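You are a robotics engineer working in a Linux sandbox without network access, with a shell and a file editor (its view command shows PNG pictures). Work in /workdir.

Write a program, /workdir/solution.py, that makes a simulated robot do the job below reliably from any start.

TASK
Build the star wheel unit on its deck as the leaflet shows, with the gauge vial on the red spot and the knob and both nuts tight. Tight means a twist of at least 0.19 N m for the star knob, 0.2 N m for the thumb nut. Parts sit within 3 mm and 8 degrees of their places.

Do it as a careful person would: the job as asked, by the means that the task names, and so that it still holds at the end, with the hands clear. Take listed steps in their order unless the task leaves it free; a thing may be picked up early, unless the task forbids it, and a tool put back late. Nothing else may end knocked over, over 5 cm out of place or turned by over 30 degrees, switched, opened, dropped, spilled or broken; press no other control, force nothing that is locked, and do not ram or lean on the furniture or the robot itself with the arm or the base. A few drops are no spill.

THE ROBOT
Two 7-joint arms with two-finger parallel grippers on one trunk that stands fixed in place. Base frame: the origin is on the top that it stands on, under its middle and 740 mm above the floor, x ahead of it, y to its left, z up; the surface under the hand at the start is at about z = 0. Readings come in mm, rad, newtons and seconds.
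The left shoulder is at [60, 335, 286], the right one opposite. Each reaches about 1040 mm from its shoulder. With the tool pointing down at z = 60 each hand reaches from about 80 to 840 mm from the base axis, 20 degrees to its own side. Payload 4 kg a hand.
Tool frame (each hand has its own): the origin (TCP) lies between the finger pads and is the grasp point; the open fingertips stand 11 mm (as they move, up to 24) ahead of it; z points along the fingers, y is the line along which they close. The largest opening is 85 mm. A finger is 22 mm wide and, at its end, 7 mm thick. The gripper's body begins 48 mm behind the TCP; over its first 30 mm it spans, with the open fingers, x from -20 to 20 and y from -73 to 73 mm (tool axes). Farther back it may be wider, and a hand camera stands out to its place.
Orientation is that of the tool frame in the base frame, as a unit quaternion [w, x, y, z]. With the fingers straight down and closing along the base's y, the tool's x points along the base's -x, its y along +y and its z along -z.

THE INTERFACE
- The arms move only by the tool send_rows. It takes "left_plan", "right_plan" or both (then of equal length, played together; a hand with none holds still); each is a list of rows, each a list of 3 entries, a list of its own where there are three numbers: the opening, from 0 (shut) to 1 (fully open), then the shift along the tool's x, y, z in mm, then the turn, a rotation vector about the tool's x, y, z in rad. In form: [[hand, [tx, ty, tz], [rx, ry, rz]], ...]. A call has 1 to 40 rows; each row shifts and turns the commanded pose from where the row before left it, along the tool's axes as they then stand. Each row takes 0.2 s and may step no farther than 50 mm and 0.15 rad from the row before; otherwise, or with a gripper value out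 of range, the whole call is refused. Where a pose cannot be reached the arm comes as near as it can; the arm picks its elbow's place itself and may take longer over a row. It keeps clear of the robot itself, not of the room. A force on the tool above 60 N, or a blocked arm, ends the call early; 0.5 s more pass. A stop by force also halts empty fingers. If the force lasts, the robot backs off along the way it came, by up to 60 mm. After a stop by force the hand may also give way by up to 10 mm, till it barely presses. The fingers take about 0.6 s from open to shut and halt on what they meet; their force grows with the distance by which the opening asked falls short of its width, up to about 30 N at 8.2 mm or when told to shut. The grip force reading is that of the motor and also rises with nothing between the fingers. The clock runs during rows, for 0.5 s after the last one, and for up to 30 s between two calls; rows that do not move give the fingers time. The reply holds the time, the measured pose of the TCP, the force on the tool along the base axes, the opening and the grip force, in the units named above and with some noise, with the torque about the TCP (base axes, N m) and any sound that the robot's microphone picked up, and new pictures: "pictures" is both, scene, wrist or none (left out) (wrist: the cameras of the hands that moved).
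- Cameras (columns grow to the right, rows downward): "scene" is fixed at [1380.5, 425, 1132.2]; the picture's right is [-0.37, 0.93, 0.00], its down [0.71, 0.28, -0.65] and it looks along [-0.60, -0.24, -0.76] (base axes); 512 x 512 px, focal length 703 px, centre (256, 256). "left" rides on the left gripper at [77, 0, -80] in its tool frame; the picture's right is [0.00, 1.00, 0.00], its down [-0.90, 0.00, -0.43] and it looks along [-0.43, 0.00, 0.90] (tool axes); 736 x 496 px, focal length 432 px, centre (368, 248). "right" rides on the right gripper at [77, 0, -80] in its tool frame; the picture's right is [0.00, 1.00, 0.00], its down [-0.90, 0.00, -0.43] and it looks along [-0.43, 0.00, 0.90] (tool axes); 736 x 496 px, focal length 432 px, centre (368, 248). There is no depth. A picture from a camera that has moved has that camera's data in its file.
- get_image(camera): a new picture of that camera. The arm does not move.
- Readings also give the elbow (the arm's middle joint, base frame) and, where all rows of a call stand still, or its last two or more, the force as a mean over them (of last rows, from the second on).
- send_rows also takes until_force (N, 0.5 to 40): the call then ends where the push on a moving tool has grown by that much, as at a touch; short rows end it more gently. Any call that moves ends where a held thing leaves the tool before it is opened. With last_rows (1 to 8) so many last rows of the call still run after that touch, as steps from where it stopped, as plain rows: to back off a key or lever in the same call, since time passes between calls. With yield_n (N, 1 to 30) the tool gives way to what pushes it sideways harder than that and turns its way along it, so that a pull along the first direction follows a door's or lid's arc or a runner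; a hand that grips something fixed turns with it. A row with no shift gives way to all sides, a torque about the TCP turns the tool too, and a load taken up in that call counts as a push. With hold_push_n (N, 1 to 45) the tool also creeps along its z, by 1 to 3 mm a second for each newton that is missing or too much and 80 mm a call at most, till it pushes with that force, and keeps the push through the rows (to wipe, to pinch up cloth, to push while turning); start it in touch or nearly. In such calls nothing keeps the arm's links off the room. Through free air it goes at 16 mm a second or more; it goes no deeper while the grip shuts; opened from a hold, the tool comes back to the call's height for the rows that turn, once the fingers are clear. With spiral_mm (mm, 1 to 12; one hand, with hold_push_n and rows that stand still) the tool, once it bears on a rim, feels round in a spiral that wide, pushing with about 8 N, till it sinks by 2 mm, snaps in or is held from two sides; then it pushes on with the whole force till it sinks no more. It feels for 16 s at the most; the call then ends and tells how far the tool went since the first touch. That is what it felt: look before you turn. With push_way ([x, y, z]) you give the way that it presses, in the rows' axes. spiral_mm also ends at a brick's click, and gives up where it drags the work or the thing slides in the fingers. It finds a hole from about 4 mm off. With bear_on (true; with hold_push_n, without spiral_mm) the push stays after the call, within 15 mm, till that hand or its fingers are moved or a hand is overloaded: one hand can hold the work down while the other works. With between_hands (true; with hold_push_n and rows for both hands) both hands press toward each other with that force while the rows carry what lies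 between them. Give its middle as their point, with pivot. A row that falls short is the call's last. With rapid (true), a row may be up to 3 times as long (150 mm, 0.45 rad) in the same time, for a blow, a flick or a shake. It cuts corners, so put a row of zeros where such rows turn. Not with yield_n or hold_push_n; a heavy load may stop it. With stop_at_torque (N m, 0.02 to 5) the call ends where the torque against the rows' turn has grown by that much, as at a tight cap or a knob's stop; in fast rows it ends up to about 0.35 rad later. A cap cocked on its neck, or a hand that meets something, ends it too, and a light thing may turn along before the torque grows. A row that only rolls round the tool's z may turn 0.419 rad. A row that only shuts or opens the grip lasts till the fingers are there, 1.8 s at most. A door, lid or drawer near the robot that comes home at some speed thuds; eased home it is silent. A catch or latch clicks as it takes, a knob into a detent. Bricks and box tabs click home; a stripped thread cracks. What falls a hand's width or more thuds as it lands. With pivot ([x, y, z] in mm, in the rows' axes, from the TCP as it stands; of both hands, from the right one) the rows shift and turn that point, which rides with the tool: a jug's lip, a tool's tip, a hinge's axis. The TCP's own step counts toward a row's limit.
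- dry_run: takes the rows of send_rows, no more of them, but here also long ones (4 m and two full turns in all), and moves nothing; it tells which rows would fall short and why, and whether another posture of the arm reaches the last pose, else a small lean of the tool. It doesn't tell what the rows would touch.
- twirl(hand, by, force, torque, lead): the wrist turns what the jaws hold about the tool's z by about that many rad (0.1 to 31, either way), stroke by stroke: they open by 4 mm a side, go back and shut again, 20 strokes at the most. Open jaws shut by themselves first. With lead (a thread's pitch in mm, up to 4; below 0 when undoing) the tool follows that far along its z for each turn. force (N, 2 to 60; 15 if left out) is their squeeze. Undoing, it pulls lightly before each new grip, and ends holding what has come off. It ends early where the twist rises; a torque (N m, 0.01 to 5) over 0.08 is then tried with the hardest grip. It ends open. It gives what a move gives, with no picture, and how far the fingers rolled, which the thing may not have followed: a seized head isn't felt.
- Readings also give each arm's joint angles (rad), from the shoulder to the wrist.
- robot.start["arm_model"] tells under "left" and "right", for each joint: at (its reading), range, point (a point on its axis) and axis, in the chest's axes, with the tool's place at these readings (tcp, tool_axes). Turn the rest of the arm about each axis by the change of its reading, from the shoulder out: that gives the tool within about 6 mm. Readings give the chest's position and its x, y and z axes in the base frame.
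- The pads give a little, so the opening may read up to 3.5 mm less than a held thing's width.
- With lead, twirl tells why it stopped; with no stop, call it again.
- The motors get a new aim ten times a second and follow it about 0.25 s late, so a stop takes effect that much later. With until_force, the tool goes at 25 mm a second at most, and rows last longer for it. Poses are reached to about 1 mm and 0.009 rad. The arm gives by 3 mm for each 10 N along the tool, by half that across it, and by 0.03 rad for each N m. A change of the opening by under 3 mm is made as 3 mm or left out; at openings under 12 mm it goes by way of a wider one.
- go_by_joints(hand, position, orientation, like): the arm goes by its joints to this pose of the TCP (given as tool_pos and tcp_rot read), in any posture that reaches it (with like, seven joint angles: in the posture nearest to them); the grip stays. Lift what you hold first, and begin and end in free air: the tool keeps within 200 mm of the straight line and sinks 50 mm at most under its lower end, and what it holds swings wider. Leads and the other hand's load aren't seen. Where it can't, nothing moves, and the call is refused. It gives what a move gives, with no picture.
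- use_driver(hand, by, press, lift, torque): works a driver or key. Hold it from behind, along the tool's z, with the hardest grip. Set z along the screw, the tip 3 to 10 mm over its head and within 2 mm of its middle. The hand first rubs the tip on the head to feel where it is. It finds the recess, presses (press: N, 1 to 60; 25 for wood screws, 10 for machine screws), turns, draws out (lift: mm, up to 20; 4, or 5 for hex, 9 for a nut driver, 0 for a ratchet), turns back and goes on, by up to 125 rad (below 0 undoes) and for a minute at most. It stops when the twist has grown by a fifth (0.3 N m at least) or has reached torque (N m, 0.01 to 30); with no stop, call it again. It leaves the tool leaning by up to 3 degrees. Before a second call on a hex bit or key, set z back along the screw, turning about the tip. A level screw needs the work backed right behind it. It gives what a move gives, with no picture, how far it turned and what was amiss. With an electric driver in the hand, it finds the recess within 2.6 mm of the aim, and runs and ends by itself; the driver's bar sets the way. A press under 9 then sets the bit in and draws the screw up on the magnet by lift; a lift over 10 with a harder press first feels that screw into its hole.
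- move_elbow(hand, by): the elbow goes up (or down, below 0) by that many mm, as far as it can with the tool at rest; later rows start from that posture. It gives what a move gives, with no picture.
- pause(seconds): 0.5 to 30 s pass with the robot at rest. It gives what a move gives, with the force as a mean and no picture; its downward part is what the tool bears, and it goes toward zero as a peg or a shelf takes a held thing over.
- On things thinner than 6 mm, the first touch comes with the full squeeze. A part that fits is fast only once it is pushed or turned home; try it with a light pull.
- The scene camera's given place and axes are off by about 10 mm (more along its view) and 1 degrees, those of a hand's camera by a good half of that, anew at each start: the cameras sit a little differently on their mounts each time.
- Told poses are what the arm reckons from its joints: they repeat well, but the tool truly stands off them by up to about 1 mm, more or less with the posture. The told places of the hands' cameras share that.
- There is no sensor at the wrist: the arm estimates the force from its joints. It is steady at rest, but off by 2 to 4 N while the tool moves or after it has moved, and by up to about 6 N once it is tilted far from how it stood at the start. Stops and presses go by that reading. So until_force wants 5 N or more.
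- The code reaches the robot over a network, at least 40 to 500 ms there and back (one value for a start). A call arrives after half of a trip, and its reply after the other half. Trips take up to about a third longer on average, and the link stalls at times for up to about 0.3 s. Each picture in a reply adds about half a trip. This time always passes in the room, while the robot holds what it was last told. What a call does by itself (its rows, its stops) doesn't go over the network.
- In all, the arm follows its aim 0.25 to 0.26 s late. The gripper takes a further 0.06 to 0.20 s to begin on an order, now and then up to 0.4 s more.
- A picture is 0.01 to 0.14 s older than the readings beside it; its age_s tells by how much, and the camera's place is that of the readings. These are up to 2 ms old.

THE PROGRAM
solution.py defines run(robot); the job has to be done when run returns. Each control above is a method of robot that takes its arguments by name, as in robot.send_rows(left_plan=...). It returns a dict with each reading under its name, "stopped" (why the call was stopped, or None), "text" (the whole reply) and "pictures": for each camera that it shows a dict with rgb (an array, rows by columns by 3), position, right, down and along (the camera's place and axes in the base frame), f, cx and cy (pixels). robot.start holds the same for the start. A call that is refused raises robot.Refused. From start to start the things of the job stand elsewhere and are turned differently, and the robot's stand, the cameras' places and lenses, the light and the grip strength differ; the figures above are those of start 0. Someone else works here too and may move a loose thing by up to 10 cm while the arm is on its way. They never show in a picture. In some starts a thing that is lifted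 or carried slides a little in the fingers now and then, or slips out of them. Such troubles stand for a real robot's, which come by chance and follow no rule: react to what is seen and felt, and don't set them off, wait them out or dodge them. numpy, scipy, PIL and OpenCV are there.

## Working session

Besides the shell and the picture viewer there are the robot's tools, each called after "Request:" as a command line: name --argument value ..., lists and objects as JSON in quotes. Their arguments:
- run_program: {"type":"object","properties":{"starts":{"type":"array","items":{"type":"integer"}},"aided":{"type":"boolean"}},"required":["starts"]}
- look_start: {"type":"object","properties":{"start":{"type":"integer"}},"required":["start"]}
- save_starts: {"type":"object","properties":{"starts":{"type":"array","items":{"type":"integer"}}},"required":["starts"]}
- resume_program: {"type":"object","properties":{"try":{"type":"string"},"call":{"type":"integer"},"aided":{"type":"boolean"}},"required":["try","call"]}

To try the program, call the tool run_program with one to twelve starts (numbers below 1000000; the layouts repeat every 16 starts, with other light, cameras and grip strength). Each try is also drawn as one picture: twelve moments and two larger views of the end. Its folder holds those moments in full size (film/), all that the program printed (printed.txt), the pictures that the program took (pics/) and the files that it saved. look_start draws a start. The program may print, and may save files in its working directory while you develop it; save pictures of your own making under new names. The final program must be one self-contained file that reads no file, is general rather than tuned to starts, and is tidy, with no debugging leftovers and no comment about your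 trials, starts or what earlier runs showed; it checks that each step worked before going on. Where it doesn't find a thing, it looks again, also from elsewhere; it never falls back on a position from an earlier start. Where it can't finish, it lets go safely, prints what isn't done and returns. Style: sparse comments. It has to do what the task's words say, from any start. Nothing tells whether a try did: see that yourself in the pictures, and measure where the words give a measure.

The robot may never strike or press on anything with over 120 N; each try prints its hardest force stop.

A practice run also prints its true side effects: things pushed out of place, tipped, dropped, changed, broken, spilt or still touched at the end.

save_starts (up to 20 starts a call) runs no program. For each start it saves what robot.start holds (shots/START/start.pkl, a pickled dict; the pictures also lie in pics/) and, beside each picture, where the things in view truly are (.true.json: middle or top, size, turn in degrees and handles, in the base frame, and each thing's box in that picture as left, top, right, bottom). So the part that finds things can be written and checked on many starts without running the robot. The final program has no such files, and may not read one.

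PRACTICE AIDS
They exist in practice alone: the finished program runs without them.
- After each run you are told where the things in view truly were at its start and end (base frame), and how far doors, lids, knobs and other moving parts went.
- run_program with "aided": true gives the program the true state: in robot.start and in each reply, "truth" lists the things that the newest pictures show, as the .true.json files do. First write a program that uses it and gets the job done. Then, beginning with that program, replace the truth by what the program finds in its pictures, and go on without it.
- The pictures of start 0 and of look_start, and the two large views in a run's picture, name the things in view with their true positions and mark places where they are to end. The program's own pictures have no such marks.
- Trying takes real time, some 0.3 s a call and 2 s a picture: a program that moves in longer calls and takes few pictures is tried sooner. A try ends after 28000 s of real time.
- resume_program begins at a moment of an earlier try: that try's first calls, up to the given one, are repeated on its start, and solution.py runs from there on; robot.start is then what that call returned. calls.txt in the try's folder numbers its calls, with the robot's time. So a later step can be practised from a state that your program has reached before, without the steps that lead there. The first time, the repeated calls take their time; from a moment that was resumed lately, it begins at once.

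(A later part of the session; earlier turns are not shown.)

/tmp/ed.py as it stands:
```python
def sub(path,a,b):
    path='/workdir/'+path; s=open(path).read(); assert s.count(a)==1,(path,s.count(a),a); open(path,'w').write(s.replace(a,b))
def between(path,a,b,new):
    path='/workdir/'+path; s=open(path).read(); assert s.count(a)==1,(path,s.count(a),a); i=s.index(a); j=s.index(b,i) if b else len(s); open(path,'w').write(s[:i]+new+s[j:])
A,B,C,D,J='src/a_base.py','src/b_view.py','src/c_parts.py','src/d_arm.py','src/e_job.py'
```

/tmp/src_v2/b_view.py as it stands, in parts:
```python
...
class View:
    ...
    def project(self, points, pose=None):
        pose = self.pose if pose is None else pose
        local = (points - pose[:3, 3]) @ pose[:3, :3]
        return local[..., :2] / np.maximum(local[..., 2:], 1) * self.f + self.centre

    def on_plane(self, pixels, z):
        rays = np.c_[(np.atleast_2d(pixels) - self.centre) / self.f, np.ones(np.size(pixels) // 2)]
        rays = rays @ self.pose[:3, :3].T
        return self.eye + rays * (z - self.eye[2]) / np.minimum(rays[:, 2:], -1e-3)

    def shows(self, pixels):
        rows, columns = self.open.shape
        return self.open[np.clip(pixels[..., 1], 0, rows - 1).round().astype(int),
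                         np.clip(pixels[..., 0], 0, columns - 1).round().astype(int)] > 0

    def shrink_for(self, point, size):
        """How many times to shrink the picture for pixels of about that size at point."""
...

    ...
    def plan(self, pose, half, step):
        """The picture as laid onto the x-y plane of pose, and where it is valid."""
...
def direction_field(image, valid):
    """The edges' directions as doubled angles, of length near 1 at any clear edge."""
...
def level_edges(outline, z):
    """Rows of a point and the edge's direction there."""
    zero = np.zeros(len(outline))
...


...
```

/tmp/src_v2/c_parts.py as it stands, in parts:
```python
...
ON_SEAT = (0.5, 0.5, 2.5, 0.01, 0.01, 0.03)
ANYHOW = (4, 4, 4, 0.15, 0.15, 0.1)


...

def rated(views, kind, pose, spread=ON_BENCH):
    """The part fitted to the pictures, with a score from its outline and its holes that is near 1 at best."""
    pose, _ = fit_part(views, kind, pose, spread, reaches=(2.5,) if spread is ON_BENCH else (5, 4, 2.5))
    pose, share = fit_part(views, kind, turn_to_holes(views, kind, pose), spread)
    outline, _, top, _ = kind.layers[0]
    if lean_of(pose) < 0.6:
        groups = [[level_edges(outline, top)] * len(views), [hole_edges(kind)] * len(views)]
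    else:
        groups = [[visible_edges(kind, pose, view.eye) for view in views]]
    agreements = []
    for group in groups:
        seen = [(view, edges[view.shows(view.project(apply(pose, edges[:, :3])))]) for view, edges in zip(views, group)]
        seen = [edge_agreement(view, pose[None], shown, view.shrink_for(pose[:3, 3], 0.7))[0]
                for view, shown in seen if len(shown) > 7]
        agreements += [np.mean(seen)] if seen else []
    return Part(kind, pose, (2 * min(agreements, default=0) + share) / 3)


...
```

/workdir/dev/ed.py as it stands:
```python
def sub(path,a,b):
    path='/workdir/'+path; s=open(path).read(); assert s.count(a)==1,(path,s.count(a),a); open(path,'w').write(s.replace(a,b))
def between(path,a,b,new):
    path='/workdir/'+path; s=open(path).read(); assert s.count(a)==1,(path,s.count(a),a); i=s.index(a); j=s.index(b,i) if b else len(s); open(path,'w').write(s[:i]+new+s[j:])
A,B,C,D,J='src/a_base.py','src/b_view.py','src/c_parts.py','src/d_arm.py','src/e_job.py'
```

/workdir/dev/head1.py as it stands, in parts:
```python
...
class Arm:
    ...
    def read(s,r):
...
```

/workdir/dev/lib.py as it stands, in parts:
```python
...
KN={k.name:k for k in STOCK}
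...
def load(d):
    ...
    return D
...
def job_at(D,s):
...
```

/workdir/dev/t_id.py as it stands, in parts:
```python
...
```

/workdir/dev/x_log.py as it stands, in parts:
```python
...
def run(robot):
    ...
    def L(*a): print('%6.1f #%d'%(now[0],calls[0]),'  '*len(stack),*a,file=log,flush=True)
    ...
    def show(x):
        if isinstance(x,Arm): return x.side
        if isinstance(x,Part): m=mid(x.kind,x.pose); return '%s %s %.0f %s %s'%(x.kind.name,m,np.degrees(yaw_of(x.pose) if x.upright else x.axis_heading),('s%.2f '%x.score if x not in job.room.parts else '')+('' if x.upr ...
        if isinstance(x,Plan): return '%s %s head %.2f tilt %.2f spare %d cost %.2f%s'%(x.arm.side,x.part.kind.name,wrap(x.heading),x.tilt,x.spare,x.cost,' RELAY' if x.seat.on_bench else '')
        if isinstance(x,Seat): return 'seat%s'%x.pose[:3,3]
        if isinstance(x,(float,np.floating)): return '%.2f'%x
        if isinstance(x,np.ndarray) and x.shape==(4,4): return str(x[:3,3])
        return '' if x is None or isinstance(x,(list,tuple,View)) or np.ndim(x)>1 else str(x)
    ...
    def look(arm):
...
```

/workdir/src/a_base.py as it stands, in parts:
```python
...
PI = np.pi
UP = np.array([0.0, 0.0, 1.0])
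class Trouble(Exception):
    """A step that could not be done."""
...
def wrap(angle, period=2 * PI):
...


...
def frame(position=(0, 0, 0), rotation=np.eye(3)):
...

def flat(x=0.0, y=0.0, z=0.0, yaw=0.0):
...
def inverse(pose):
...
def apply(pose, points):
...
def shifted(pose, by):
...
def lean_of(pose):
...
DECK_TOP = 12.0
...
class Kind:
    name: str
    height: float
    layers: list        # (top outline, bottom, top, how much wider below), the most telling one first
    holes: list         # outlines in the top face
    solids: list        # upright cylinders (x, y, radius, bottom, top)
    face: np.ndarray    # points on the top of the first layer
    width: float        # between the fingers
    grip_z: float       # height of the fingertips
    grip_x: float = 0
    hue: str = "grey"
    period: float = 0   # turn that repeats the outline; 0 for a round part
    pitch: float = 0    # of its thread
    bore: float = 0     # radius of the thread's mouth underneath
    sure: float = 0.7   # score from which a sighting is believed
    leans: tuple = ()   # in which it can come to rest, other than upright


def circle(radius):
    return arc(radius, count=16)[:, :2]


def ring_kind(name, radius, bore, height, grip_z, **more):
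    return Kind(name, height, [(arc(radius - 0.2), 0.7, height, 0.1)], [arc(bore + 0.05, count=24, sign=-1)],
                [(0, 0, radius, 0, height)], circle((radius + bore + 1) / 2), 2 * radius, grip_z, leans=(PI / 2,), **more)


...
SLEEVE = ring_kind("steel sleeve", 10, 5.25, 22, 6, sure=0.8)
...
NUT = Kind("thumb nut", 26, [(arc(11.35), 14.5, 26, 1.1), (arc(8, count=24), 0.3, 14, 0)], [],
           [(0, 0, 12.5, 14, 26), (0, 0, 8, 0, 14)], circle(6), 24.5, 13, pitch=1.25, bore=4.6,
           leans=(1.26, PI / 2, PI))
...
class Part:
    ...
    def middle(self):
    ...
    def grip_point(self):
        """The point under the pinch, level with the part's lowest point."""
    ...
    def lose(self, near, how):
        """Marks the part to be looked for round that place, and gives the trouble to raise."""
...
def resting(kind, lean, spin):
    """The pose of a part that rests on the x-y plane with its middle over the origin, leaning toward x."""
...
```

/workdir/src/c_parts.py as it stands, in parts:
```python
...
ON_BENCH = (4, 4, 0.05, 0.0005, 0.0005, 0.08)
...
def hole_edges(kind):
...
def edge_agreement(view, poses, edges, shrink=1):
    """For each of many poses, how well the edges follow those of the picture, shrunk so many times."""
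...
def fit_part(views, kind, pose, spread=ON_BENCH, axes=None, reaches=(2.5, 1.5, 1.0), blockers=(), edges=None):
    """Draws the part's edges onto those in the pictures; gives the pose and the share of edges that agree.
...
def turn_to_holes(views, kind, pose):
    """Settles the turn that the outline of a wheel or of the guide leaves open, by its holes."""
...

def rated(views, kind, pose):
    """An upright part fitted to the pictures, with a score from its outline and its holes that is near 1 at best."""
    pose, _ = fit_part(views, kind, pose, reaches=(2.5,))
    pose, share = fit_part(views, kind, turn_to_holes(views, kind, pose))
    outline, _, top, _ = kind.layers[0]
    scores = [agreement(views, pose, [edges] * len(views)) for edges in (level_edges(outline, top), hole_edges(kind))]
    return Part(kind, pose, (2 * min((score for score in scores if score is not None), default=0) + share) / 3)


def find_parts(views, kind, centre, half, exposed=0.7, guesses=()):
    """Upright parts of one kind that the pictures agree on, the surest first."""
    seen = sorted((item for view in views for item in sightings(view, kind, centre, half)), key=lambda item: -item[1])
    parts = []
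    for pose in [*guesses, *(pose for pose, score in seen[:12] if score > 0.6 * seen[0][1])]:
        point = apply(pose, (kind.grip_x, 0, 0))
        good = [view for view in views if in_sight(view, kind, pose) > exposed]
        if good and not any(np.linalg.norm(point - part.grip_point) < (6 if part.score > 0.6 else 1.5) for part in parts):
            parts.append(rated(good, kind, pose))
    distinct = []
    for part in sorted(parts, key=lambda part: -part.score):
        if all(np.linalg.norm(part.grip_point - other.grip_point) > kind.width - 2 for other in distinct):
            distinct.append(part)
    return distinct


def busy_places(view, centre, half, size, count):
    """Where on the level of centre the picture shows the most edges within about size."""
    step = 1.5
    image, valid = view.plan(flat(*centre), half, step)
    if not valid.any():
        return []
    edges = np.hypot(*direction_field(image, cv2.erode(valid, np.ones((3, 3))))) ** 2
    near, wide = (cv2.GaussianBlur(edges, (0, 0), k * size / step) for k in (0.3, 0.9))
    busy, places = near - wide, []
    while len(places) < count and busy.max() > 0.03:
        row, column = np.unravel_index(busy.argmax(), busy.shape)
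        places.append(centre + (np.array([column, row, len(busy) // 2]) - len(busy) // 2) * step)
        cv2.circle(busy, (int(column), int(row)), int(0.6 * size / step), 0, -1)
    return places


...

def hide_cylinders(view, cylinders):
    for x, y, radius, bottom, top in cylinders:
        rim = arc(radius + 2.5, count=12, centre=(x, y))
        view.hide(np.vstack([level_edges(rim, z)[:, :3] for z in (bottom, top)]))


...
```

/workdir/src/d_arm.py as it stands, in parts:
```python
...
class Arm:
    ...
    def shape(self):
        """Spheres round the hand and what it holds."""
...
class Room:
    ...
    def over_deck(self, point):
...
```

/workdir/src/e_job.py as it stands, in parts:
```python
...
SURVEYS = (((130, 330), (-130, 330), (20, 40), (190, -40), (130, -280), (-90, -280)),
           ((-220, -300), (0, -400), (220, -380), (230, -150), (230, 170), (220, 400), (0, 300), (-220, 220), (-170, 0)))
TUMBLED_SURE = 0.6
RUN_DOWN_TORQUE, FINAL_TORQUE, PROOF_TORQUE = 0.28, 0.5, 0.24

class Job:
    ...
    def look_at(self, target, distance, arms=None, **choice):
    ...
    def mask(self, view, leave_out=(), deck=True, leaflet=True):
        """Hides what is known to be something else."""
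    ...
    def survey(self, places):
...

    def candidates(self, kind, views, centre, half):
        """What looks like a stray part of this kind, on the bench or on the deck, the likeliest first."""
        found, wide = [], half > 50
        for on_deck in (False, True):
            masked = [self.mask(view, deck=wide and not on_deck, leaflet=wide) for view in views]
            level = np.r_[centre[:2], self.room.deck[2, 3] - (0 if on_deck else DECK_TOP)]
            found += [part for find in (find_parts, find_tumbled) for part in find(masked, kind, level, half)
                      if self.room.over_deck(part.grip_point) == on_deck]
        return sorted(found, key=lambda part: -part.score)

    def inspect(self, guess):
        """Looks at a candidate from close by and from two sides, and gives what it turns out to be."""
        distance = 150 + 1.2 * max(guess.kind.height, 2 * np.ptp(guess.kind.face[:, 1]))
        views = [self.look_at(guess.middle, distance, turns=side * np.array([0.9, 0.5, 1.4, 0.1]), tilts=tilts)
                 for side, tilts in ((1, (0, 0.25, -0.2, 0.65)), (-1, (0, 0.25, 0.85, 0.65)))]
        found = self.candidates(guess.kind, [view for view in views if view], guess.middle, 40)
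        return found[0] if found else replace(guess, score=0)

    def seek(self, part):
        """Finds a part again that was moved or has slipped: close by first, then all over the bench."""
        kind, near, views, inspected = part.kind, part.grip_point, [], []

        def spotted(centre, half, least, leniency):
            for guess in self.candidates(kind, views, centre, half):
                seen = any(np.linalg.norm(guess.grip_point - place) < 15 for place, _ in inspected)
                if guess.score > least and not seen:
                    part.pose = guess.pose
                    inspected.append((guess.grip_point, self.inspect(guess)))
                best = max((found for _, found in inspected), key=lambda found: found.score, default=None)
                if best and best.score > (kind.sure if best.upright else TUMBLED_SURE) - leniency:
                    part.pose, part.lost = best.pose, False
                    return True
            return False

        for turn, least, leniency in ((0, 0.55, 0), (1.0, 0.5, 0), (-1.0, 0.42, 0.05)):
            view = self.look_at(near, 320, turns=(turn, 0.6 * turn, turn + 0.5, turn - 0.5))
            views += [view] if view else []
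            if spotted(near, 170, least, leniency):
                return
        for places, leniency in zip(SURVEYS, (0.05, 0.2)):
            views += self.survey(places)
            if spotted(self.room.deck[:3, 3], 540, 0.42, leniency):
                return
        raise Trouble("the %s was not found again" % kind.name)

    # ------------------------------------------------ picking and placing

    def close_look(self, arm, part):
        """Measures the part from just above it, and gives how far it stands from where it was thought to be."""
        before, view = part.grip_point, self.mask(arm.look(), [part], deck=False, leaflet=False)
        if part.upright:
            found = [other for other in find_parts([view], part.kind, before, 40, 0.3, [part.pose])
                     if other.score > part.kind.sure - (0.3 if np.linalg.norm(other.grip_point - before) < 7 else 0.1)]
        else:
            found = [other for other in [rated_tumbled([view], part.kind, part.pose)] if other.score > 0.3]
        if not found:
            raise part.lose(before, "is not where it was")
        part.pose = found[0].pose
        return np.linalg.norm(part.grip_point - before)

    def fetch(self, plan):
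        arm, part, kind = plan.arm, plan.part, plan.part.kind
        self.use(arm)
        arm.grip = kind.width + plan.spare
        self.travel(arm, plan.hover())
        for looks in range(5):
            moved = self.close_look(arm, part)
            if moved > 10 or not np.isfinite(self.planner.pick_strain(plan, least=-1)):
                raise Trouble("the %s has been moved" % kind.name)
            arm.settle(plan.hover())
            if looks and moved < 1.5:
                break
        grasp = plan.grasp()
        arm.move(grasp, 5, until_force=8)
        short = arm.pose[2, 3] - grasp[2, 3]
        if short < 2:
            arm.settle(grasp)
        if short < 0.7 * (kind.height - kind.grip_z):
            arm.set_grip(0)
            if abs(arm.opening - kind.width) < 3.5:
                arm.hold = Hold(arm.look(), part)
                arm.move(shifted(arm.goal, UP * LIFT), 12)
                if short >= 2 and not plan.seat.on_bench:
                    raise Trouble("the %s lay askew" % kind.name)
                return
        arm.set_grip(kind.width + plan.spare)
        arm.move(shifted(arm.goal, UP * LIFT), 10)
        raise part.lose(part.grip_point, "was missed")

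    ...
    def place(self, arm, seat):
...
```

View /tmp/m.png

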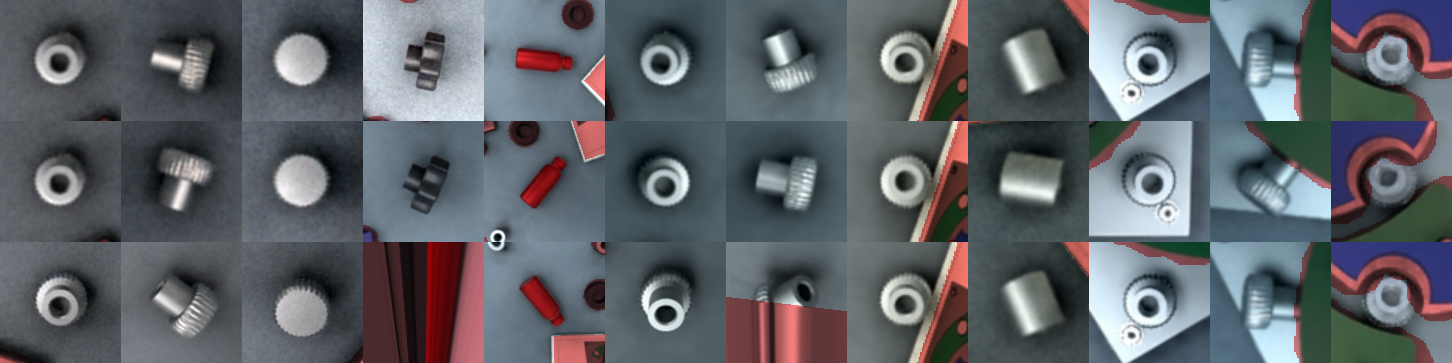

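```bash
cd /workdir; cat > /tmp/id.py <<'EOF'
CELLS=28; RAMP=6; WIN=0.8; POW=1; BL=1.0; FACE=1; GR=0
def sketch(kind, pose, eye, rays):
    """A made-up picture of the part, with its outline, its faces and holes, and shading round its sides."""
    eye, rays = apply(inverse(pose), eye), rays @ pose[:3, :3] + 1e-9
    image, nearest = np.zeros(rays.shape, np.float32), np.inf
    a, b = (rays[..., :2] ** 2).sum(-1), rays[..., :2] @ eye[:2]
    for i, (_, _, radius, bottom, top) in enumerate(kind.solids):
        root = np.sqrt(np.maximum(b ** 2 - a * (eye[:2] @ eye[:2] - radius ** 2), 0))
        ends = np.sort((np.array([bottom, top]) - eye[2]) / rays[..., 2:])
        enter = np.maximum((-b - root) / a, ends[..., 0])
        hit = enter < np.minimum(np.minimum((root - b) / a, ends[..., 1]), nearest)
        x, y, z = np.moveaxis(eye + rays * enter[..., None], -1, 0)
        side = enter > ends[..., 0]
        face = ~side & ((np.hypot(x, y) > kind.bore) | (z > 1) & (not kind.holes))
        across = (x * eye[1] - y * eye[0]) / np.hypot(*eye[:2])
        image[hit] = np.dstack([np.full(x.shape, 3.0 + 2 * i), 2.0 * face*FACE, side * across * RAMP / max(kind.width,kind.height)])[hit]
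        nearest = np.where(hit, enter, nearest)
    return (image + 10) ** 2

def likeness(view, kind, poses, middle):
    size = max(kind.width, kind.height)
    step, half, play = size / CELLS, int(CELLS * WIN), int(CELLS * 0.4)
    ahead = (middle - view.eye) / np.linalg.norm(middle - view.eye)
    right = np.cross(view.pose[:3, 1], ahead); right /= np.linalg.norm(right)
    plane = frame(middle, np.array([right, np.cross(ahead, right), ahead]).T)
    image, valid = view.plan(plane, (half + play + 0.5) * step, step)
    if valid[half:-half,half:-half].mean() < 0.4:
        return None
    def field(image,valid):
        f=np.dstack(direction_field(image, valid)); f=f*np.linalg.norm(f,axis=2,keepdims=True)**(POW-1)
        return cv2.GaussianBlur(f,(0,0),BL)
    seen = field(image, valid)
    cells = np.arange(-half, half + 1) * step
    rays = apply(plane, np.dstack(np.meshgrid(cells, cells, 0.0))) - view.eye
    out = []
    for pose in poses:
        drawn = field(sketch(kind, pose, view.eye, rays), np.ones(rays.shape[:2], np.uint8))
        score = cv2.matchTemplate(seen, drawn, cv2.TM_CCORR_NORMED)
        row, column = divmod(score.argmax(), 2 * play + 1)
        own = Part(kind, pose).middle
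        moved = view.on_plane(view.project(own + plane[:3, :2] @ (column - play, row - play) * step), own[2])[0]
        out.append((score.max(), *moved[:2]))
    return np.array(out)

def identify(views, kind, place):
    poses = [flat(*place, yaw) @ resting(kind, lean, 0) for lean in (0, *kind.leans) for yaw in (np.arange(36) * PI / 18 if 0 < lean < PI else (0,))]
    res = [r for r in (likeness(view, kind, poses, place + UP * kind.width / 2) for view in views) if r is not None]
    if not res: return []
    res = np.mean(res, 0)
    return [Part(kind, shifted(poses[i], (*(res[i, 1:] - place[:2]), 0)), res[i, 0]) for i in np.argsort(-res[:, 0])]
EOF
python3 dev/t_id.py; python3 dev/t_id.py POW=2 RAMP=10
```

```text
nut   180 0.72:180/0(1) 0.52:0/0(3) 0.30:72/20(7)              | 0.72:180/0(1) 0.52:0/0(3) 0.30:72/20(7)              | 0.72:180/0(1) 0.58:0/0(5) 0.29:72/50(5)              0.6
nut    90 0.50:90/-120(1) 0.40:90/60(8) 0.33:0/0(2)            | 0.51:90/-120(2) 0.43:72/60(8) 0.30:0/0(3)            | 0.47:90/-120(1) 0.37:90/70(5) 0.30:180/0(2)          1.0
nut     0 0.72:0/0(1) 0.58:180/0(1) 0.32:72/-140(4)            | 0.72:0/0(1) 0.58:180/0(1) 0.32:72/-140(4)            | 0.59:0/0(1) 0.56:180/0(3) 0.35:72/0(7)               0.7
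knob   90 0.66:90/-130(1) 0.50:180/0(11) 0.48:54/-150(5)       | 0.64:90/-130(1) 0.51:180/0(11) 0.48:0/0(10)          |                                                      0.7
vial   90 0.72:90/-60(2) 0.70:90/120(2) 0.23:0/0(37)           | 0.72:90/-60(1) 0.69:90/120(1) 0.26:0/0(38)           | 0.70:90/-60(1) 0.61:90/120(1) 0.24:90/-20(23)        0.5
nut   180 0.72:180/0(1) 0.58:0/0(4) 0.32:72/90(6)              | 0.72:180/0(1) 0.58:0/0(5) 0.31:72/-70(6)             | 0.68:180/0(1) 0.53:0/0(6) 0.35:72/60(6)              0.8
nut    90 0.42:180/0(7) 0.38:90/-130(2) 0.35:90/50(5)          | 0.41:90/-140(0) 0.39:180/0(8) 0.34:72/50(6)          | 0.39:90/0(20) 0.38:90/-140(4) 0.37:72/170(19)        0.8
nut   180 0.73:180/0(2) 0.54:0/0(5) 0.35:72/20(4)              | 0.74:180/0(2) 0.54:0/0(3) 0.34:72/20(4)              |                                                      0.6
sleeve  90 0.75:90/-20(2) 0.75:90/160(2) 0.30:0/0(3)            | 0.75:90/-20(2) 0.75:90/160(2) 0.27:0/0(4)            |                                                      0.3
nut   180 0.60:180/0(1) 0.60:0/0(5) 0.30:72/-20(5)             | 0.62:0/0(5) 0.61:180/0(1) 0.30:72/-20(4)             |                                                      0.6
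nut    72 0.39:72/40(9) 0.37:90/-140(10) 0.29:0/0(6)           | 0.39:72/40(8) 0.38:90/-140(9) 0.29:72/180(2)         |                                                      0.6
nut   180 0.59:180/0(1) 0.34:0/0(2) 0.30:72/-130(6)            | 0.61:180/0(1) 0.34:0/0(2) 0.31:90/-150(5)            |                                                      0.6
nut   180 0.77:180/0(1) 0.53:0/0(3) 0.30:72/20(7)              | 0.77:180/0(1) 0.53:0/0(3) 0.30:72/20(7)              | 0.77:180/0(1) 0.58:0/0(5) 0.27:72/50(6)              0.6
nut    90 0.53:90/-120(1) 0.42:90/60(8) 0.31:0/0(3)            | 0.53:90/-120(1) 0.43:72/60(8) 0.29:0/0(2)            | 0.49:90/-120(1) 0.39:90/60(7) 0.27:180/0(3)          1.0
nut     0 0.83:0/0(1) 0.69:180/0(1) 0.26:72/-140(4)            | 0.83:0/0(1) 0.69:180/0(1) 0.26:72/-140(4)            | 0.64:0/0(1) 0.59:180/0(3) 0.34:72/-10(9)             0.7
knob   90 0.73:90/-130(2) 0.48:180/0(11) 0.46:54/-110(4)       | 0.71:90/-130(1) 0.50:180/0(11) 0.46:54/-110(4)       |                                                      0.6
vial   90 0.76:90/-60(2) 0.74:90/120(2) 0.24:0/0(37)           | 0.77:90/-60(1) 0.73:90/120(1) 0.28:0/0(38)           | 0.74:90/-60(1) 0.65:90/120(2) 0.23:90/-20(22)        0.5
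nut   180 0.78:180/0(1) 0.59:0/0(4) 0.31:72/90(6)              | 0.78:180/0(1) 0.59:0/0(4) 0.32:72/-70(6)             | 0.72:180/0(1) 0.54:0/0(6) 0.32:72/60(6)              0.9
nut    90 0.41:180/0(7) 0.39:90/-130(2) 0.35:90/50(5)          | 0.42:90/-130(1) 0.37:180/0(7) 0.36:90/50(3)          | 0.40:90/-140(4) 0.36:72/170(19) 0.35:72/40(14)       0.7
nut   180 0.76:180/0(2) 0.55:0/0(4) 0.32:72/20(4)              | 0.77:180/0(2) 0.54:0/0(2) 0.31:72/20(4)              |                                                      0.5
sleeve  90 0.78:90/-20(2) 0.77:90/160(2) 0.31:0/0(2)            | 0.78:90/-20(2) 0.77:90/160(2) 0.29:0/0(3)            |                                                      0.3
nut   180 0.65:180/0(1) 0.61:0/0(5) 0.30:72/-20(5)             | 0.64:180/0(1) 0.63:0/0(5) 0.29:72/0(5)               |                                                      0.6
nut    72 0.40:72/40(9) 0.39:90/-140(9) 0.30:0/0(6)            | 0.41:90/-140(9) 0.40:72/40(8) 0.29:72/180(2)         |                                                      0.6
nut   180 0.60:180/0(2) 0.35:0/0(2) 0.30:72/-140(7)            | 0.63:180/0(2) 0.35:0/0(2) 0.30:90/-150(5)            |                                                      0.7
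```

```bash
cd /workdir; cat > dev/t_id2.py <<'EOF'
exec(open('/workdir/dev/lib.py').read()); exec(open('/tmp/id.py').read())
SLEEVE.bore=5.25
HEAD={1:-120,3:-130,4:-57,6:-135,8:-17,10:None}
C=[]
for i,(r,name,D,W,I) in enumerate(pickle.load(open('/tmp/tcases.pkl','rb'))):
    k=KN[name]; job=job_at(D,W[0]); near=[p for p in job.room.parts if p.lost and p.kind is k][0].grip_point
    t=min([t for s in W for t in s['truth'] if t['name']==name],key=lambda t:np.linalg.norm(t['centre']-near))
    c=np.array(t['centre']); od=job.room.over_deck(c); place=np.r_[c[:2]+(2,-1),job.room.deck[2,3]-12*(not od)]
    for S in [W]+[I]*(i in (0,1,2,4,5)): C.append((i,k,t,[job.mask(s['view'],deck=not od) for s in S],place))
print(' '.join('%3s%3d   '%(k.name.split()[-1][:3],t['tilt']) for i,k,t,_,_ in C))
for a in sys.argv[1:]:
    exec(a); out=[]
    for i,k,t,V,place in C:
        P=identify(V,k,place)
        def good(p):
            if abs(np.degrees(lean_of(p.pose))-t['tilt'])>40: return False
            if not p.lying: return True
            h=HEAD[i] if HEAD[i] is not None else t['yaw']-90
            return abs(wrap(p.axis_heading-np.radians(h),PI if k is SLEEVE else 2*PI))<.7
        g=max(p.score for p in P if good(p)); b=max(p.score for p in P if not good(p))
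        out.append('%2.0f%+4.0f   '%(100*g,100*(g-b)))
    print(' '.join(out),a,flush=True)
EOF
python3 dev/t_id2.py "POW=2;RAMP=10" CELLS=20 CELLS=16 "CELLS=20;BL=1.5" "BL=.6" "BL=1;POW=3" "POW=2;RAMP=20" "RAMP=4" "RAMP=10;FACE=0.2" "FACE=1;CELLS=40;BL=2"
```

```text
nut180    nut180    nut 90    nut 90    nut  0    nut  0    kno 90    via 90    via 90    nut180    nut180    nut 90    nut180    sle 90    nut180    nut 72    nut180   
77 +24    77 +19    53 +10    49 +10    83 +14    63  +4    70 +20    77  +4    74  +9    77 +17    71 +16    42  +3    77 +24    78 +49    63  +1    40  -1    63 +27    POW=2;RAMP=10
79 +20    77 +11    53 +11    45  +9    82 +10    66  +2    67  +7    78  +1    77  +7    78 +12    72 +13    43  +3    79 +16    79 +46    57  -4    42  -3    62 +24    CELLS=20
80 +15    77  +8    56 +12    50 +12    82  +9    66  -0    69  +1    81  +0    81  +5    78  +7    69  +8    48  +4    80 +11    82 +46    54  -4    46  -3    63 +20    CELLS=16
82 +15    81  +7    62 +15    50 +10    85  +9    70  +1    69  +1    82  +0    82  +6    83  +8    76 +10    51  +5    83 +12    85 +49    60  -4    48  -3    67 +22    CELLS=20;BL=1.5
74 +23    70 +13    48 +10    41  +9    77  +9    61  +3    64 +12    73  +2    71  +8    72 +13    66 +14    37  +2    73 +18    73 +42    54  -3    37  -2    56 +23    BL=.6
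81 +23    80 +15    54 +13    46  +9    86  +9    69  +3    70 +11    80  +2    79  +8    81 +15    74 +15    43  +4    80 +18    80 +46    58  -3    42  -3    63 +24    BL=1;POW=3
79 +20    77 +11    53 +12    44  +6    82 +10    63  +2    66  +5    77  +2    77  +7    78 +11    69 +12    42  +0    79 +16    77 +44    58  -3    43  -2    61 +25    POW=2;RAMP=20
79 +20    77 +11    55 +16    47 +13    82 +10    67  +3    64  +4    78  +1    78  +8    78 +12    73 +13    46  +9    79 +16    73 +40    57  -4    40  +1    63 +24    RAMP=4
77 +19    74  +9    53 +11    44  +9    82  +7    60  -1    67  +7    78  +1    77  +7    77 +11    66 +11    42  +1    77 +15    79 +38    56  -5    42  -3    58 +21    RAMP=10;FACE=0.2
84 +26    83 +22    62 +10    65 +12    88 +14    67  +5    75 +23    79  +4    78  +9    79 +15    72 +16    50  +3    81 +24    80 +49    70  +4    45  -1    70 +28    FACE=1;CELLS=40;BL=2
```

```bash
cd /workdir; (python3 dev/t_id2.py "POW=2;RAMP=5;CELLS=40;BL=2" "RAMP=2.5" "RAMP=5;BL=3" "CELLS=56;BL=3" "WIN=.65;CELLS=40;BL=2" > /tmp/o1 & python3 dev/t_id2.py "POW=1;RAMP=5;CELLS=40;BL=2" "POW=2;FACE=2" "POW=1.5;NUT.solids=[(0,0,12.2,14.5,25.5),(0,0,7.6,0,14.5)]" "VIAL.solids=[(0,0,15,0,57),(0,0,12,57,61),(0,0,8,61,66),(0,0,10,66,77)]"|tail -n +2 >/tmp/o2; wait); cat /tmp/o1 /tmp/o2 | cut -c1-215
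```

```text
nut180    nut180    nut 90    nut 90    nut  0    nut  0    kno 90    via 90    via 90    nut180    nut180    nut 90    nut180    sle 90    nut180    nut 72    nut180   
84 +26    83 +22    65 +16    63 +15    88 +14    72  +6    69 +17    84  +5    81 +10    79 +15    75 +15    57 +14    81 +24    84 +52    70  +4    44  +1    70 +28    POW=2;RAMP=5;CELLS=40;BL=2
84 +26    83 +22    56 +20    49 +16    88 +14    74  +8    48  -4    82  +6    76 +10    79 +15    77 +13    56 +13    81 +24    74 +43    70  +4    41  -4    70 +29    RAMP=2.5
87 +21    88 +17    70 +14    68 +13    92 +13    77  +5    70  +9    88  +3    86  +8    83 +10    79 +10    59 +10    85 +20    88 +53    74  +2    50  +2    76 +27    RAMP=5;BL=3
85 +28    85 +26    68 +17    65 +15    90 +14    75  +8    64 +15    86  +6    81 +11    79 +15    75 +12    63 +16    81 +24    83 +52    72  +6    48  -1    73 +27    CELLS=56;BL=3
86 +28    85 +24    52 +17    45  +8    89 +14    69  +1    71 +18    88  +6    85 +11    85 +21    82 +21    59 +15    84 +25    67 +36    76  +7    41  -4    71 +29    WIN=.65;CELLS=40;BL=2
78 +20    78 +15    61 +10    61 +11    80 +15    64  +5    67 +12    76  +4    75  +9    72 +11    69 +12    48  +4    78 +21    81 +53    65  +0    45  +1    67 +28    POW=1;RAMP=5;CELLS=40;BL=2
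84 +27    83 +22    65 +16    63 +16    88 +15    74  +8    68 +16    84  +5    80 +11    79 +15    76 +15    57 +14    81 +24    84 +54    70  +4    44  +0    71 +30    POW=2;FACE=2
82 +23    81 +17    67 +21    64 +19    88 +21    74 +11    68 +15    81  +5    78 +10    76 +14    72 +14    57 +13    80 +21    83 +55    68  +2    46  -0    73 +31    POW=1.5;NUT.solids=[(0,0,12.2,14.5,25.5),(0,0
82 +23    81 +17    67 +21    64 +19    88 +21    74 +11    68 +15    77  +5    76 +12    76 +14    72 +14    57 +13    80 +21    83 +55    68  +2    46  -0    73 +31    VIAL.solids=[(0,0,15,0,57),(0,0,12,57,61),(0,
```

```bash
cd /workdir; cp /tmp/src_v2/c_parts.py src/c_parts.py; cat > /tmp/e5.py <<'EOF'
exec(open('/workdir/dev/ed.py').read())
sub(C,"ANYHOW = (4, 4, 4, 0.15, 0.15, 0.1)\n","")
between(C,"def rated(views, kind, pose, spread=ON_BENCH):","def find_parts(",'''def rated(views, kind, pose):
    """An upright part fitted to the pictures, with a score from its outline and its holes that is near 1 at best."""
    pose, _ = fit_part(views, kind, pose, reaches=(2.5,))
    pose, share = fit_part(views, kind, turn_to_holes(views, kind, pose))
    outline, _, top, _ = kind.layers[0]
    agreements = []
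    for edges in (level_edges(outline, top), hole_edges(kind)):
        seen = [(view, edges[view.shows(view.project(apply(pose, edges[:, :3])))]) for view in views]
        seen = [edge_agreement(view, pose[None], shown, view.shrink_for(pose[:3, 3], 0.7))[0]
                for view, shown in seen if len(shown) > 7]
        agreements += [np.mean(seen)] if seen else []
    return Part(kind, pose, (2 * min(agreements, default=0) + share) / 3)


''')
between(C,"def busy_places(view, centre, half, size, count):","def hide_cylinders(",'''def busy_places(view, kind, centre, half, count=5):
    """Where near centre the picture has the most edges within the size of a part of this kind."""
    step, raised = 1.5, flat(*centre) @ flat(z=min(kind.width, kind.height) / 2)
    image, valid = view.plan(raised, half, step)
    if not valid.any():
        return []
    edges = np.hypot(*direction_field(image, cv2.erode(valid, np.ones((3, 3))))) ** 2
    near, wide = (cv2.GaussianBlur(edges, (0, 0), k * kind.size / step) for k in (0.3, 0.9))
    busy, places = near - wide, []
    while len(places) < count and busy.max() > 0.03:
        row, column = np.unravel_index(busy.argmax(), busy.shape)
        places.append(centre + (np.array([column, row, len(busy) // 2]) - len(busy) // 2) * step)
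        cv2.circle(busy, (int(column), int(row)), int(0.8 * kind.size / step), 0, -1)
    return places


def sketch(kind, pose, eye, rays):
    """A made-up picture of a round part, with its outline, its faces and holes, and shading across its sides."""
    eye, rays = apply(inverse(pose), eye), rays @ pose[:3, :3] + 1e-9
    image, nearest = np.zeros(rays.shape, np.float32), np.inf
    a, b = (rays[..., :2] ** 2).sum(-1), rays[..., :2] @ eye[:2]
    for i, (_, _, radius, bottom, top) in enumerate(kind.solids):
        root = np.sqrt(np.maximum(b ** 2 - a * (eye[:2] @ eye[:2] - radius ** 2), 0))
        ends = np.sort((np.array([bottom, top]) - eye[2]) / rays[..., 2:])
        enter = np.maximum((-b - root) / a, ends[..., 0])
        hit = enter < np.minimum(np.minimum((root - b) / a, ends[..., 1]), nearest)
        x, y, z = np.moveaxis(eye + rays * enter[..., None], -1, 0)
        side = enter > ends[..., 0]
        face = ~side & ((np.hypot(x, y) > kind.bore) | (z > 1) & (not kind.holes))
        shade = side * (x * eye[1] - y * eye[0]) / np.hypot(*eye[:2]) * 6 / kind.size
        image[hit] = np.dstack([np.full(x.shape, 3 + 2 * i), 4 * face, shade])[hit]
        nearest = np.where(hit, enter, nearest)
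    return (image + 10) ** 2


def likeness(view, kind, poses, middle):
    """For each pose, how like its sketch the picture is at the best place near middle, and that place; or None."""
    def directions(image, valid):
        field = np.dstack(direction_field(image, valid))
        return cv2.GaussianBlur(field * np.linalg.norm(field, axis=2, keepdims=True), (0, 0), 2.3)

    step, half, play = kind.size / 44, 35, 18
    ahead = (middle - view.eye) / np.linalg.norm(middle - view.eye)
    right = np.cross(view.pose[:3, 1], ahead)
    right /= np.linalg.norm(right)
    plane = frame(middle, np.array([right, np.cross(ahead, right), ahead]).T)
    image, valid = view.plan(plane, (half + play + 0.5) * step, step)
    if valid[half:-half, half:-half].mean() < 0.6:
        return None
    seen, cells, rows = directions(image, valid), np.arange(-half, half + 1) * step, []
    rays = apply(plane, np.dstack(np.meshgrid(cells, cells, 0))) - view.eye
    for pose in poses:
        drawn = directions(sketch(kind, pose, view.eye, rays), np.ones(rays.shape[:2], np.uint8))
        _, score, _, cell = cv2.minMaxLoc(cv2.matchTemplate(seen, drawn, cv2.TM_CCORR_NORMED))
        own = Part(kind, pose).middle
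        pixel = view.project(own + plane[:3, :2] @ np.subtract(cell, play) * step)
        rows.append((score, *view.on_plane(pixel, own[2])[0, :2]))
    return np.array(rows)


def identify(views, kind, place):
    """A part of this kind near place, upright or tumbled as the pictures suit best, with a score near 1 at best."""
    poses = [flat(*place, yaw) @ resting(kind, lean, 0) for lean in (0, *kind.leans)
             for yaw in (np.arange(36) * PI / 18 if 0 < lean < PI else (0,))]
    seen = [likeness(view, kind, poses, place + UP * kind.width / 2) for view in views]
    seen = [rows for rows in seen if rows is not None]
    if not seen:
        return Part(kind, poses[0])
    scores, *spots = np.mean(seen, 0).T
    best = scores.argmax()
    return Part(kind, shifted(poses[best], np.r_[np.array(spots)[:, best] - place[:2], 0]), scores[best])


''')
sub(A,"    bore: float = 0     # radius of the thread's mouth underneath\n","    bore: float = 0     # radius of the hole underneath\n")
sub(A,"2 * radius, grip_z, leans=(PI / 2,), **more)","2 * radius, grip_z,\n                bore=bore, leans=(PI / 2,), **more)")
sub(A,'''other than upright

''','''other than upright

    @property
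    def size(self):
        return max(self.width, self.height)

''')
sub(A,"[(0, 0, 12.5, 14, 26), (0, 0, 8, 0, 14)]","[(0, 0, 12.3, 14.5, 26), (0, 0, 7.7, 0, 14.5)]")
between(J,"    def candidates(self, kind, views, centre, half):","    # ------------------------------------------------ picking and placing",'''    def candidates(self, kind, views, centre, half):
        """What looks like a stray part of this kind, on the bench or on the deck, the likeliest first."""
        found = []
        for on_deck in (False, True):
            masked = [self.mask(view, deck=not on_deck) for view in views]
            level = np.r_[centre[:2], self.room.deck[2, 3] - (0 if on_deck else DECK_TOP)]
            parts = find_parts(masked, kind, level, half)[:2]
            if kind.leans:
                places = [(masked, part.grip_point) for part in parts]
                places += [([view], place) for view in masked for place in busy_places(view, kind, level, half)]
                parts = [identify(some, kind, place) for some, place in places if self.room.over_deck(place) == on_deck]
            found += [part for part in parts if self.room.over_deck(part.grip_point) == on_deck]
        return sorted(found, key=lambda part: -part.score)

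    def inspect(self, guess):
        """Looks at a candidate from above and from the side, and gives what it turns out to be."""
        kind, place = guess.kind, np.r_[guess.middle[:2], guess.grip_point[2]]
        views = [self.look_at(guess.middle, 230 if kind.leans else 300, **choice)
                 for choice in ({}, dict(turns=(0.8, -0.8, 0.3, -0.3), tilts=(0.1, 0.8, 0.25, 0.65)))]
        views = [self.mask(view, deck=not self.room.over_deck(place)) for view in views if view]
        found = find_parts(views, kind, place, 20, guesses=[guess.pose] * guess.upright)
        likest = identify(views, kind, place) if kind.leans else Part(kind, guess.pose)
        if found and likest.upright and found[0].score - kind.sure > likest.score - LIKE_ENOUGH:
            return found[0], found[0].score - kind.sure
        return likest, likest.score - LIKE_ENOUGH

    def seek(self, part):
        """Finds a part again that was moved or has slipped: close by first, then all over the bench."""
        near, refuted, best = part.grip_point, [], (None, -1)
        rounds = [(turn, tilt, None) for turn, tilt in ((0, 0.45), (1.0, 0.1), (-1.0, 0.8))]
        rounds += [(0, 0, places[i:i + 3]) for places in SURVEYS for i in range(0, len(places), 3)]
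        for number, (turn, tilt, places) in enumerate(rounds, 1):
            if places:
                guesses = self.candidates(part.kind, self.survey(places), self.room.deck[:3, 3], 540)
            else:
                view = self.look_at(near, 320, turns=(turn, 0.6 * turn, turn + 0.5, turn - 0.5), tilts=(tilt, 0.45, 0.65, 0.25, 0.85))
                guesses = self.candidates(part.kind, [view] if view else [], near, 170)
            for guess in guesses[:4]:
                if guess.score > 0.45 and all(np.linalg.norm(guess.middle - place) > 15 for place in refuted):
                    part.pose = guess.pose
                    best = max(best, self.inspect(guess), key=lambda found: found[1])
                    refuted.append(guess.middle)
                    if best[1] > 0:
                        break
            if best[1] > (-0.2 if number == len(rounds) else -0.05 if number >= 3 else 0):
                part.pose, part.lost = best[0].pose, False
                return
        raise Trouble("the %s was not found again" % part.kind.name)

''')
sub(J,"TUMBLED_SURE = 0.6\n","LIKE_ENOUGH = 0.58\n")
between(J,"        before, view = part.grip_point, self.mask(arm.look()","        if not found:\n            raise part.lose(before",'''        before, view = part.grip_point, self.mask(arm.look(), [part], deck=False, leaflet=False)
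        found = [other for other in find_parts([view], part.kind, before, 40, 0.3, [part.pose])
                 if other.score > part.kind.sure - (0.3 if np.linalg.norm(other.grip_point - before) < 7 else 0.1)]
''')
sub(J,'''        for looks in range(5):
            moved = self.close_look(arm, part)
''','''        for looks in range(5):
            moved = self.close_look(arm, part) if part.upright else 0
''')
sub('dev/x_log.py',"        if isinstance(x,Arm): return x.side\n","        if isinstance(x,Arm): return x.side\n        if isinstance(x,tuple) and isinstance(x[0],Part): return show(x[0])\n")
EOF
python3 /tmp/e5.py; cat > dev/t_seek.py <<'EOF'
exec(open('/workdir/dev/lib.py').read())
for d in sys.argv[1:]:
    D=load('/workdir/runs/'+d); prev=None; n=0
    for s in D['shots']:
        first=s['tag']=='seek' and not (prev or '').startswith('seek'); prev=s['tag']
        if not first: continue
        job=job_at(D,s); L=[p for p in job.room.parts if p.lost]
        if not L: continue
        p=L[0]; k=p.kind; others=[q.middle for q in job.room.parts if q.kind is k and not q.lost]
        ts=[t for t in s['truth'] if t['name']==k.name and all(np.linalg.norm(t['centre']-o)>8 for o in others)]
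        n+=1
        if n>5: break
        t0=time.time(); P=job.candidates(k,[s['view']],p.grip_point,170); o=[]
        for q in P:
            if all(np.linalg.norm(q.middle-r.middle)>15 for r in o): o.append(q)
        c=ts[0]['centre'] if ts else (0,0,0)
        print(d[4:],k.name.split()[-1],ts[0]['tilt'] if ts else 'unseen','%.0fs'%(time.time()-t0),' | '.join('%.2f %.0f %s'%(q.score,np.degrees(lean_of(q.pose)),'*%.0f'%e if (e:=np.linalg.norm(q.middle-c))<20 else q.middle.round()) for q in o[:3]),flush=True)
EOF
(python3 dev/t_seek.py 028_start68 027_start67 027_start73 027_start77 023_start48 023_start49 > /tmp/o1 & python3 dev/t_seek.py 028_start72 027_start66 027_start72 023_start51 023_start62 023_start63 >/tmp/o2; wait); cat /tmp/o1 /tmp/o2
```

```text
start68 nut 180 2s 0.85 180 *0 | 0.45 180 [668. -75.  25.] | 0.36 72 [563. -99.  12.]
start68 nut 90 3s 0.70 90 *1 | 0.65 0 [229.  79.  13.] | 0.50 72 [474. -69.  24.]
start68 nut 0 2s 0.91 0 *1 | 0.46 90 [445. 121.  25.] | 0.42 180 [658. 125.  25.]
start68 knob 90 3s 0.78 90 *1 | 0.46 90 [657. -73.  35.] | 0.45 54 [704.  -2.  19.]
start68 vial 90 1s 0.84 90 *1 | 0.68 90 [462. -77.  27.] | 0.40 0 [297. -53.  39.]
start67 collar 0 1s 0.86 0 *1 | 0.67 0 [226. 142.   5.] | 0.46 90 [401. 134.  33.]
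start67 collar 0 1s 0.85 0 *1 | 0.42 90 [364. 114.  21.] | 0.28 90 [439. 307.  21.]
start67 wheel 0 0s 0.96 0 *1
start67 nut 180 2s 0.82 180 *1 | 0.42 72 [552. -51.  23.] | 0.41 72 [608. -94.  11.]
start67 nut 180 2s 0.81 180 *2 | 0.39 72 [389. -96.  11.] | 0.36 72 [603. -96.  11.]
start73 knob 0 2s 0.61 54 *9 | 0.42 54 [ 93. 340.  18.] | 0.37 54 [ 78. 295.  18.]
start77 spacer 0 1s 0.83 0 *2 | 0.44 90 [465. 113.  19.] | 0.36 90 [493. 130.  31.]
start48 sleeve 90 2s 0.84 90 *2 | 0.49 0 [494. -77.  23.] | 0.47 90 [600. -77.  22.]
start49 nut 180 3s 0.72 180 *1 | 0.47 90 [494. -70.  25.] | 0.44 180 [648. 119.  26.]
start49 nut 180 3s 0.69 180 *1 | 0.47 90 [494. -70.  25.] | 0.43 90 [417. 119.  13.]
start49 nut 180 3s 0.71 180 *1 | 0.47 90 [494. -69.  25.] | 0.40 72 [441. -69.  24.]
start49 nut 180 4s 0.72 180 *1 | 0.47 90 [497. -70.  25.] | 0.43 90 [417. 120.  13.]
start49 nut 180 3s 0.72 180 *1 | 0.47 90 [493. -69.  25.] | 0.42 90 [417. 118.  13.]
start72 nut 180 2s 0.79 180 *1 | 0.49 0 [ 576. -272.   14.] | 0.41 180 [ 471. -263.   14.]
start72 nut 90 3s 0.58 90 *1 | 0.50 0 [ 244. -124.   14.] | 0.44 72 [421. -70.  24.]
start72 nut 0 2s 0.64 0 [ 324. -147.   14.] | 0.61 0 *1 | 0.48 180 [ 240. -124.   14.]
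start66 disc 0 1s 0.84 0 *2 | 0.56 90 [670. -85.  21.] | 0.47 90 [596. -82.  33.]
start72 wheel 0 0s 0.87 0 *1
start51 collar 0 1s 0.90 0 *2 | 0.58 90 [584. 136.  22.] | 0.53 90 [366. 103.  22.]
start51 nut 72 4s 0.49 72 *1 | 0.48 72 [426. -68.  24.] | 0.47 90 [539.  45.  25.]
start62 nut 180 4s 0.73 180 *2 | 0.48 90 [619. -97.  13.] | 0.48 90 [545. -71.  25.]
start63 wheel 0 0s 0.93 0 *0bash:  5835 Killed                     python3 dev/t_seek.py 028_start72 027_start66 027_start72 023_start51 023_start62 023_start63 > /tmp/o2
```

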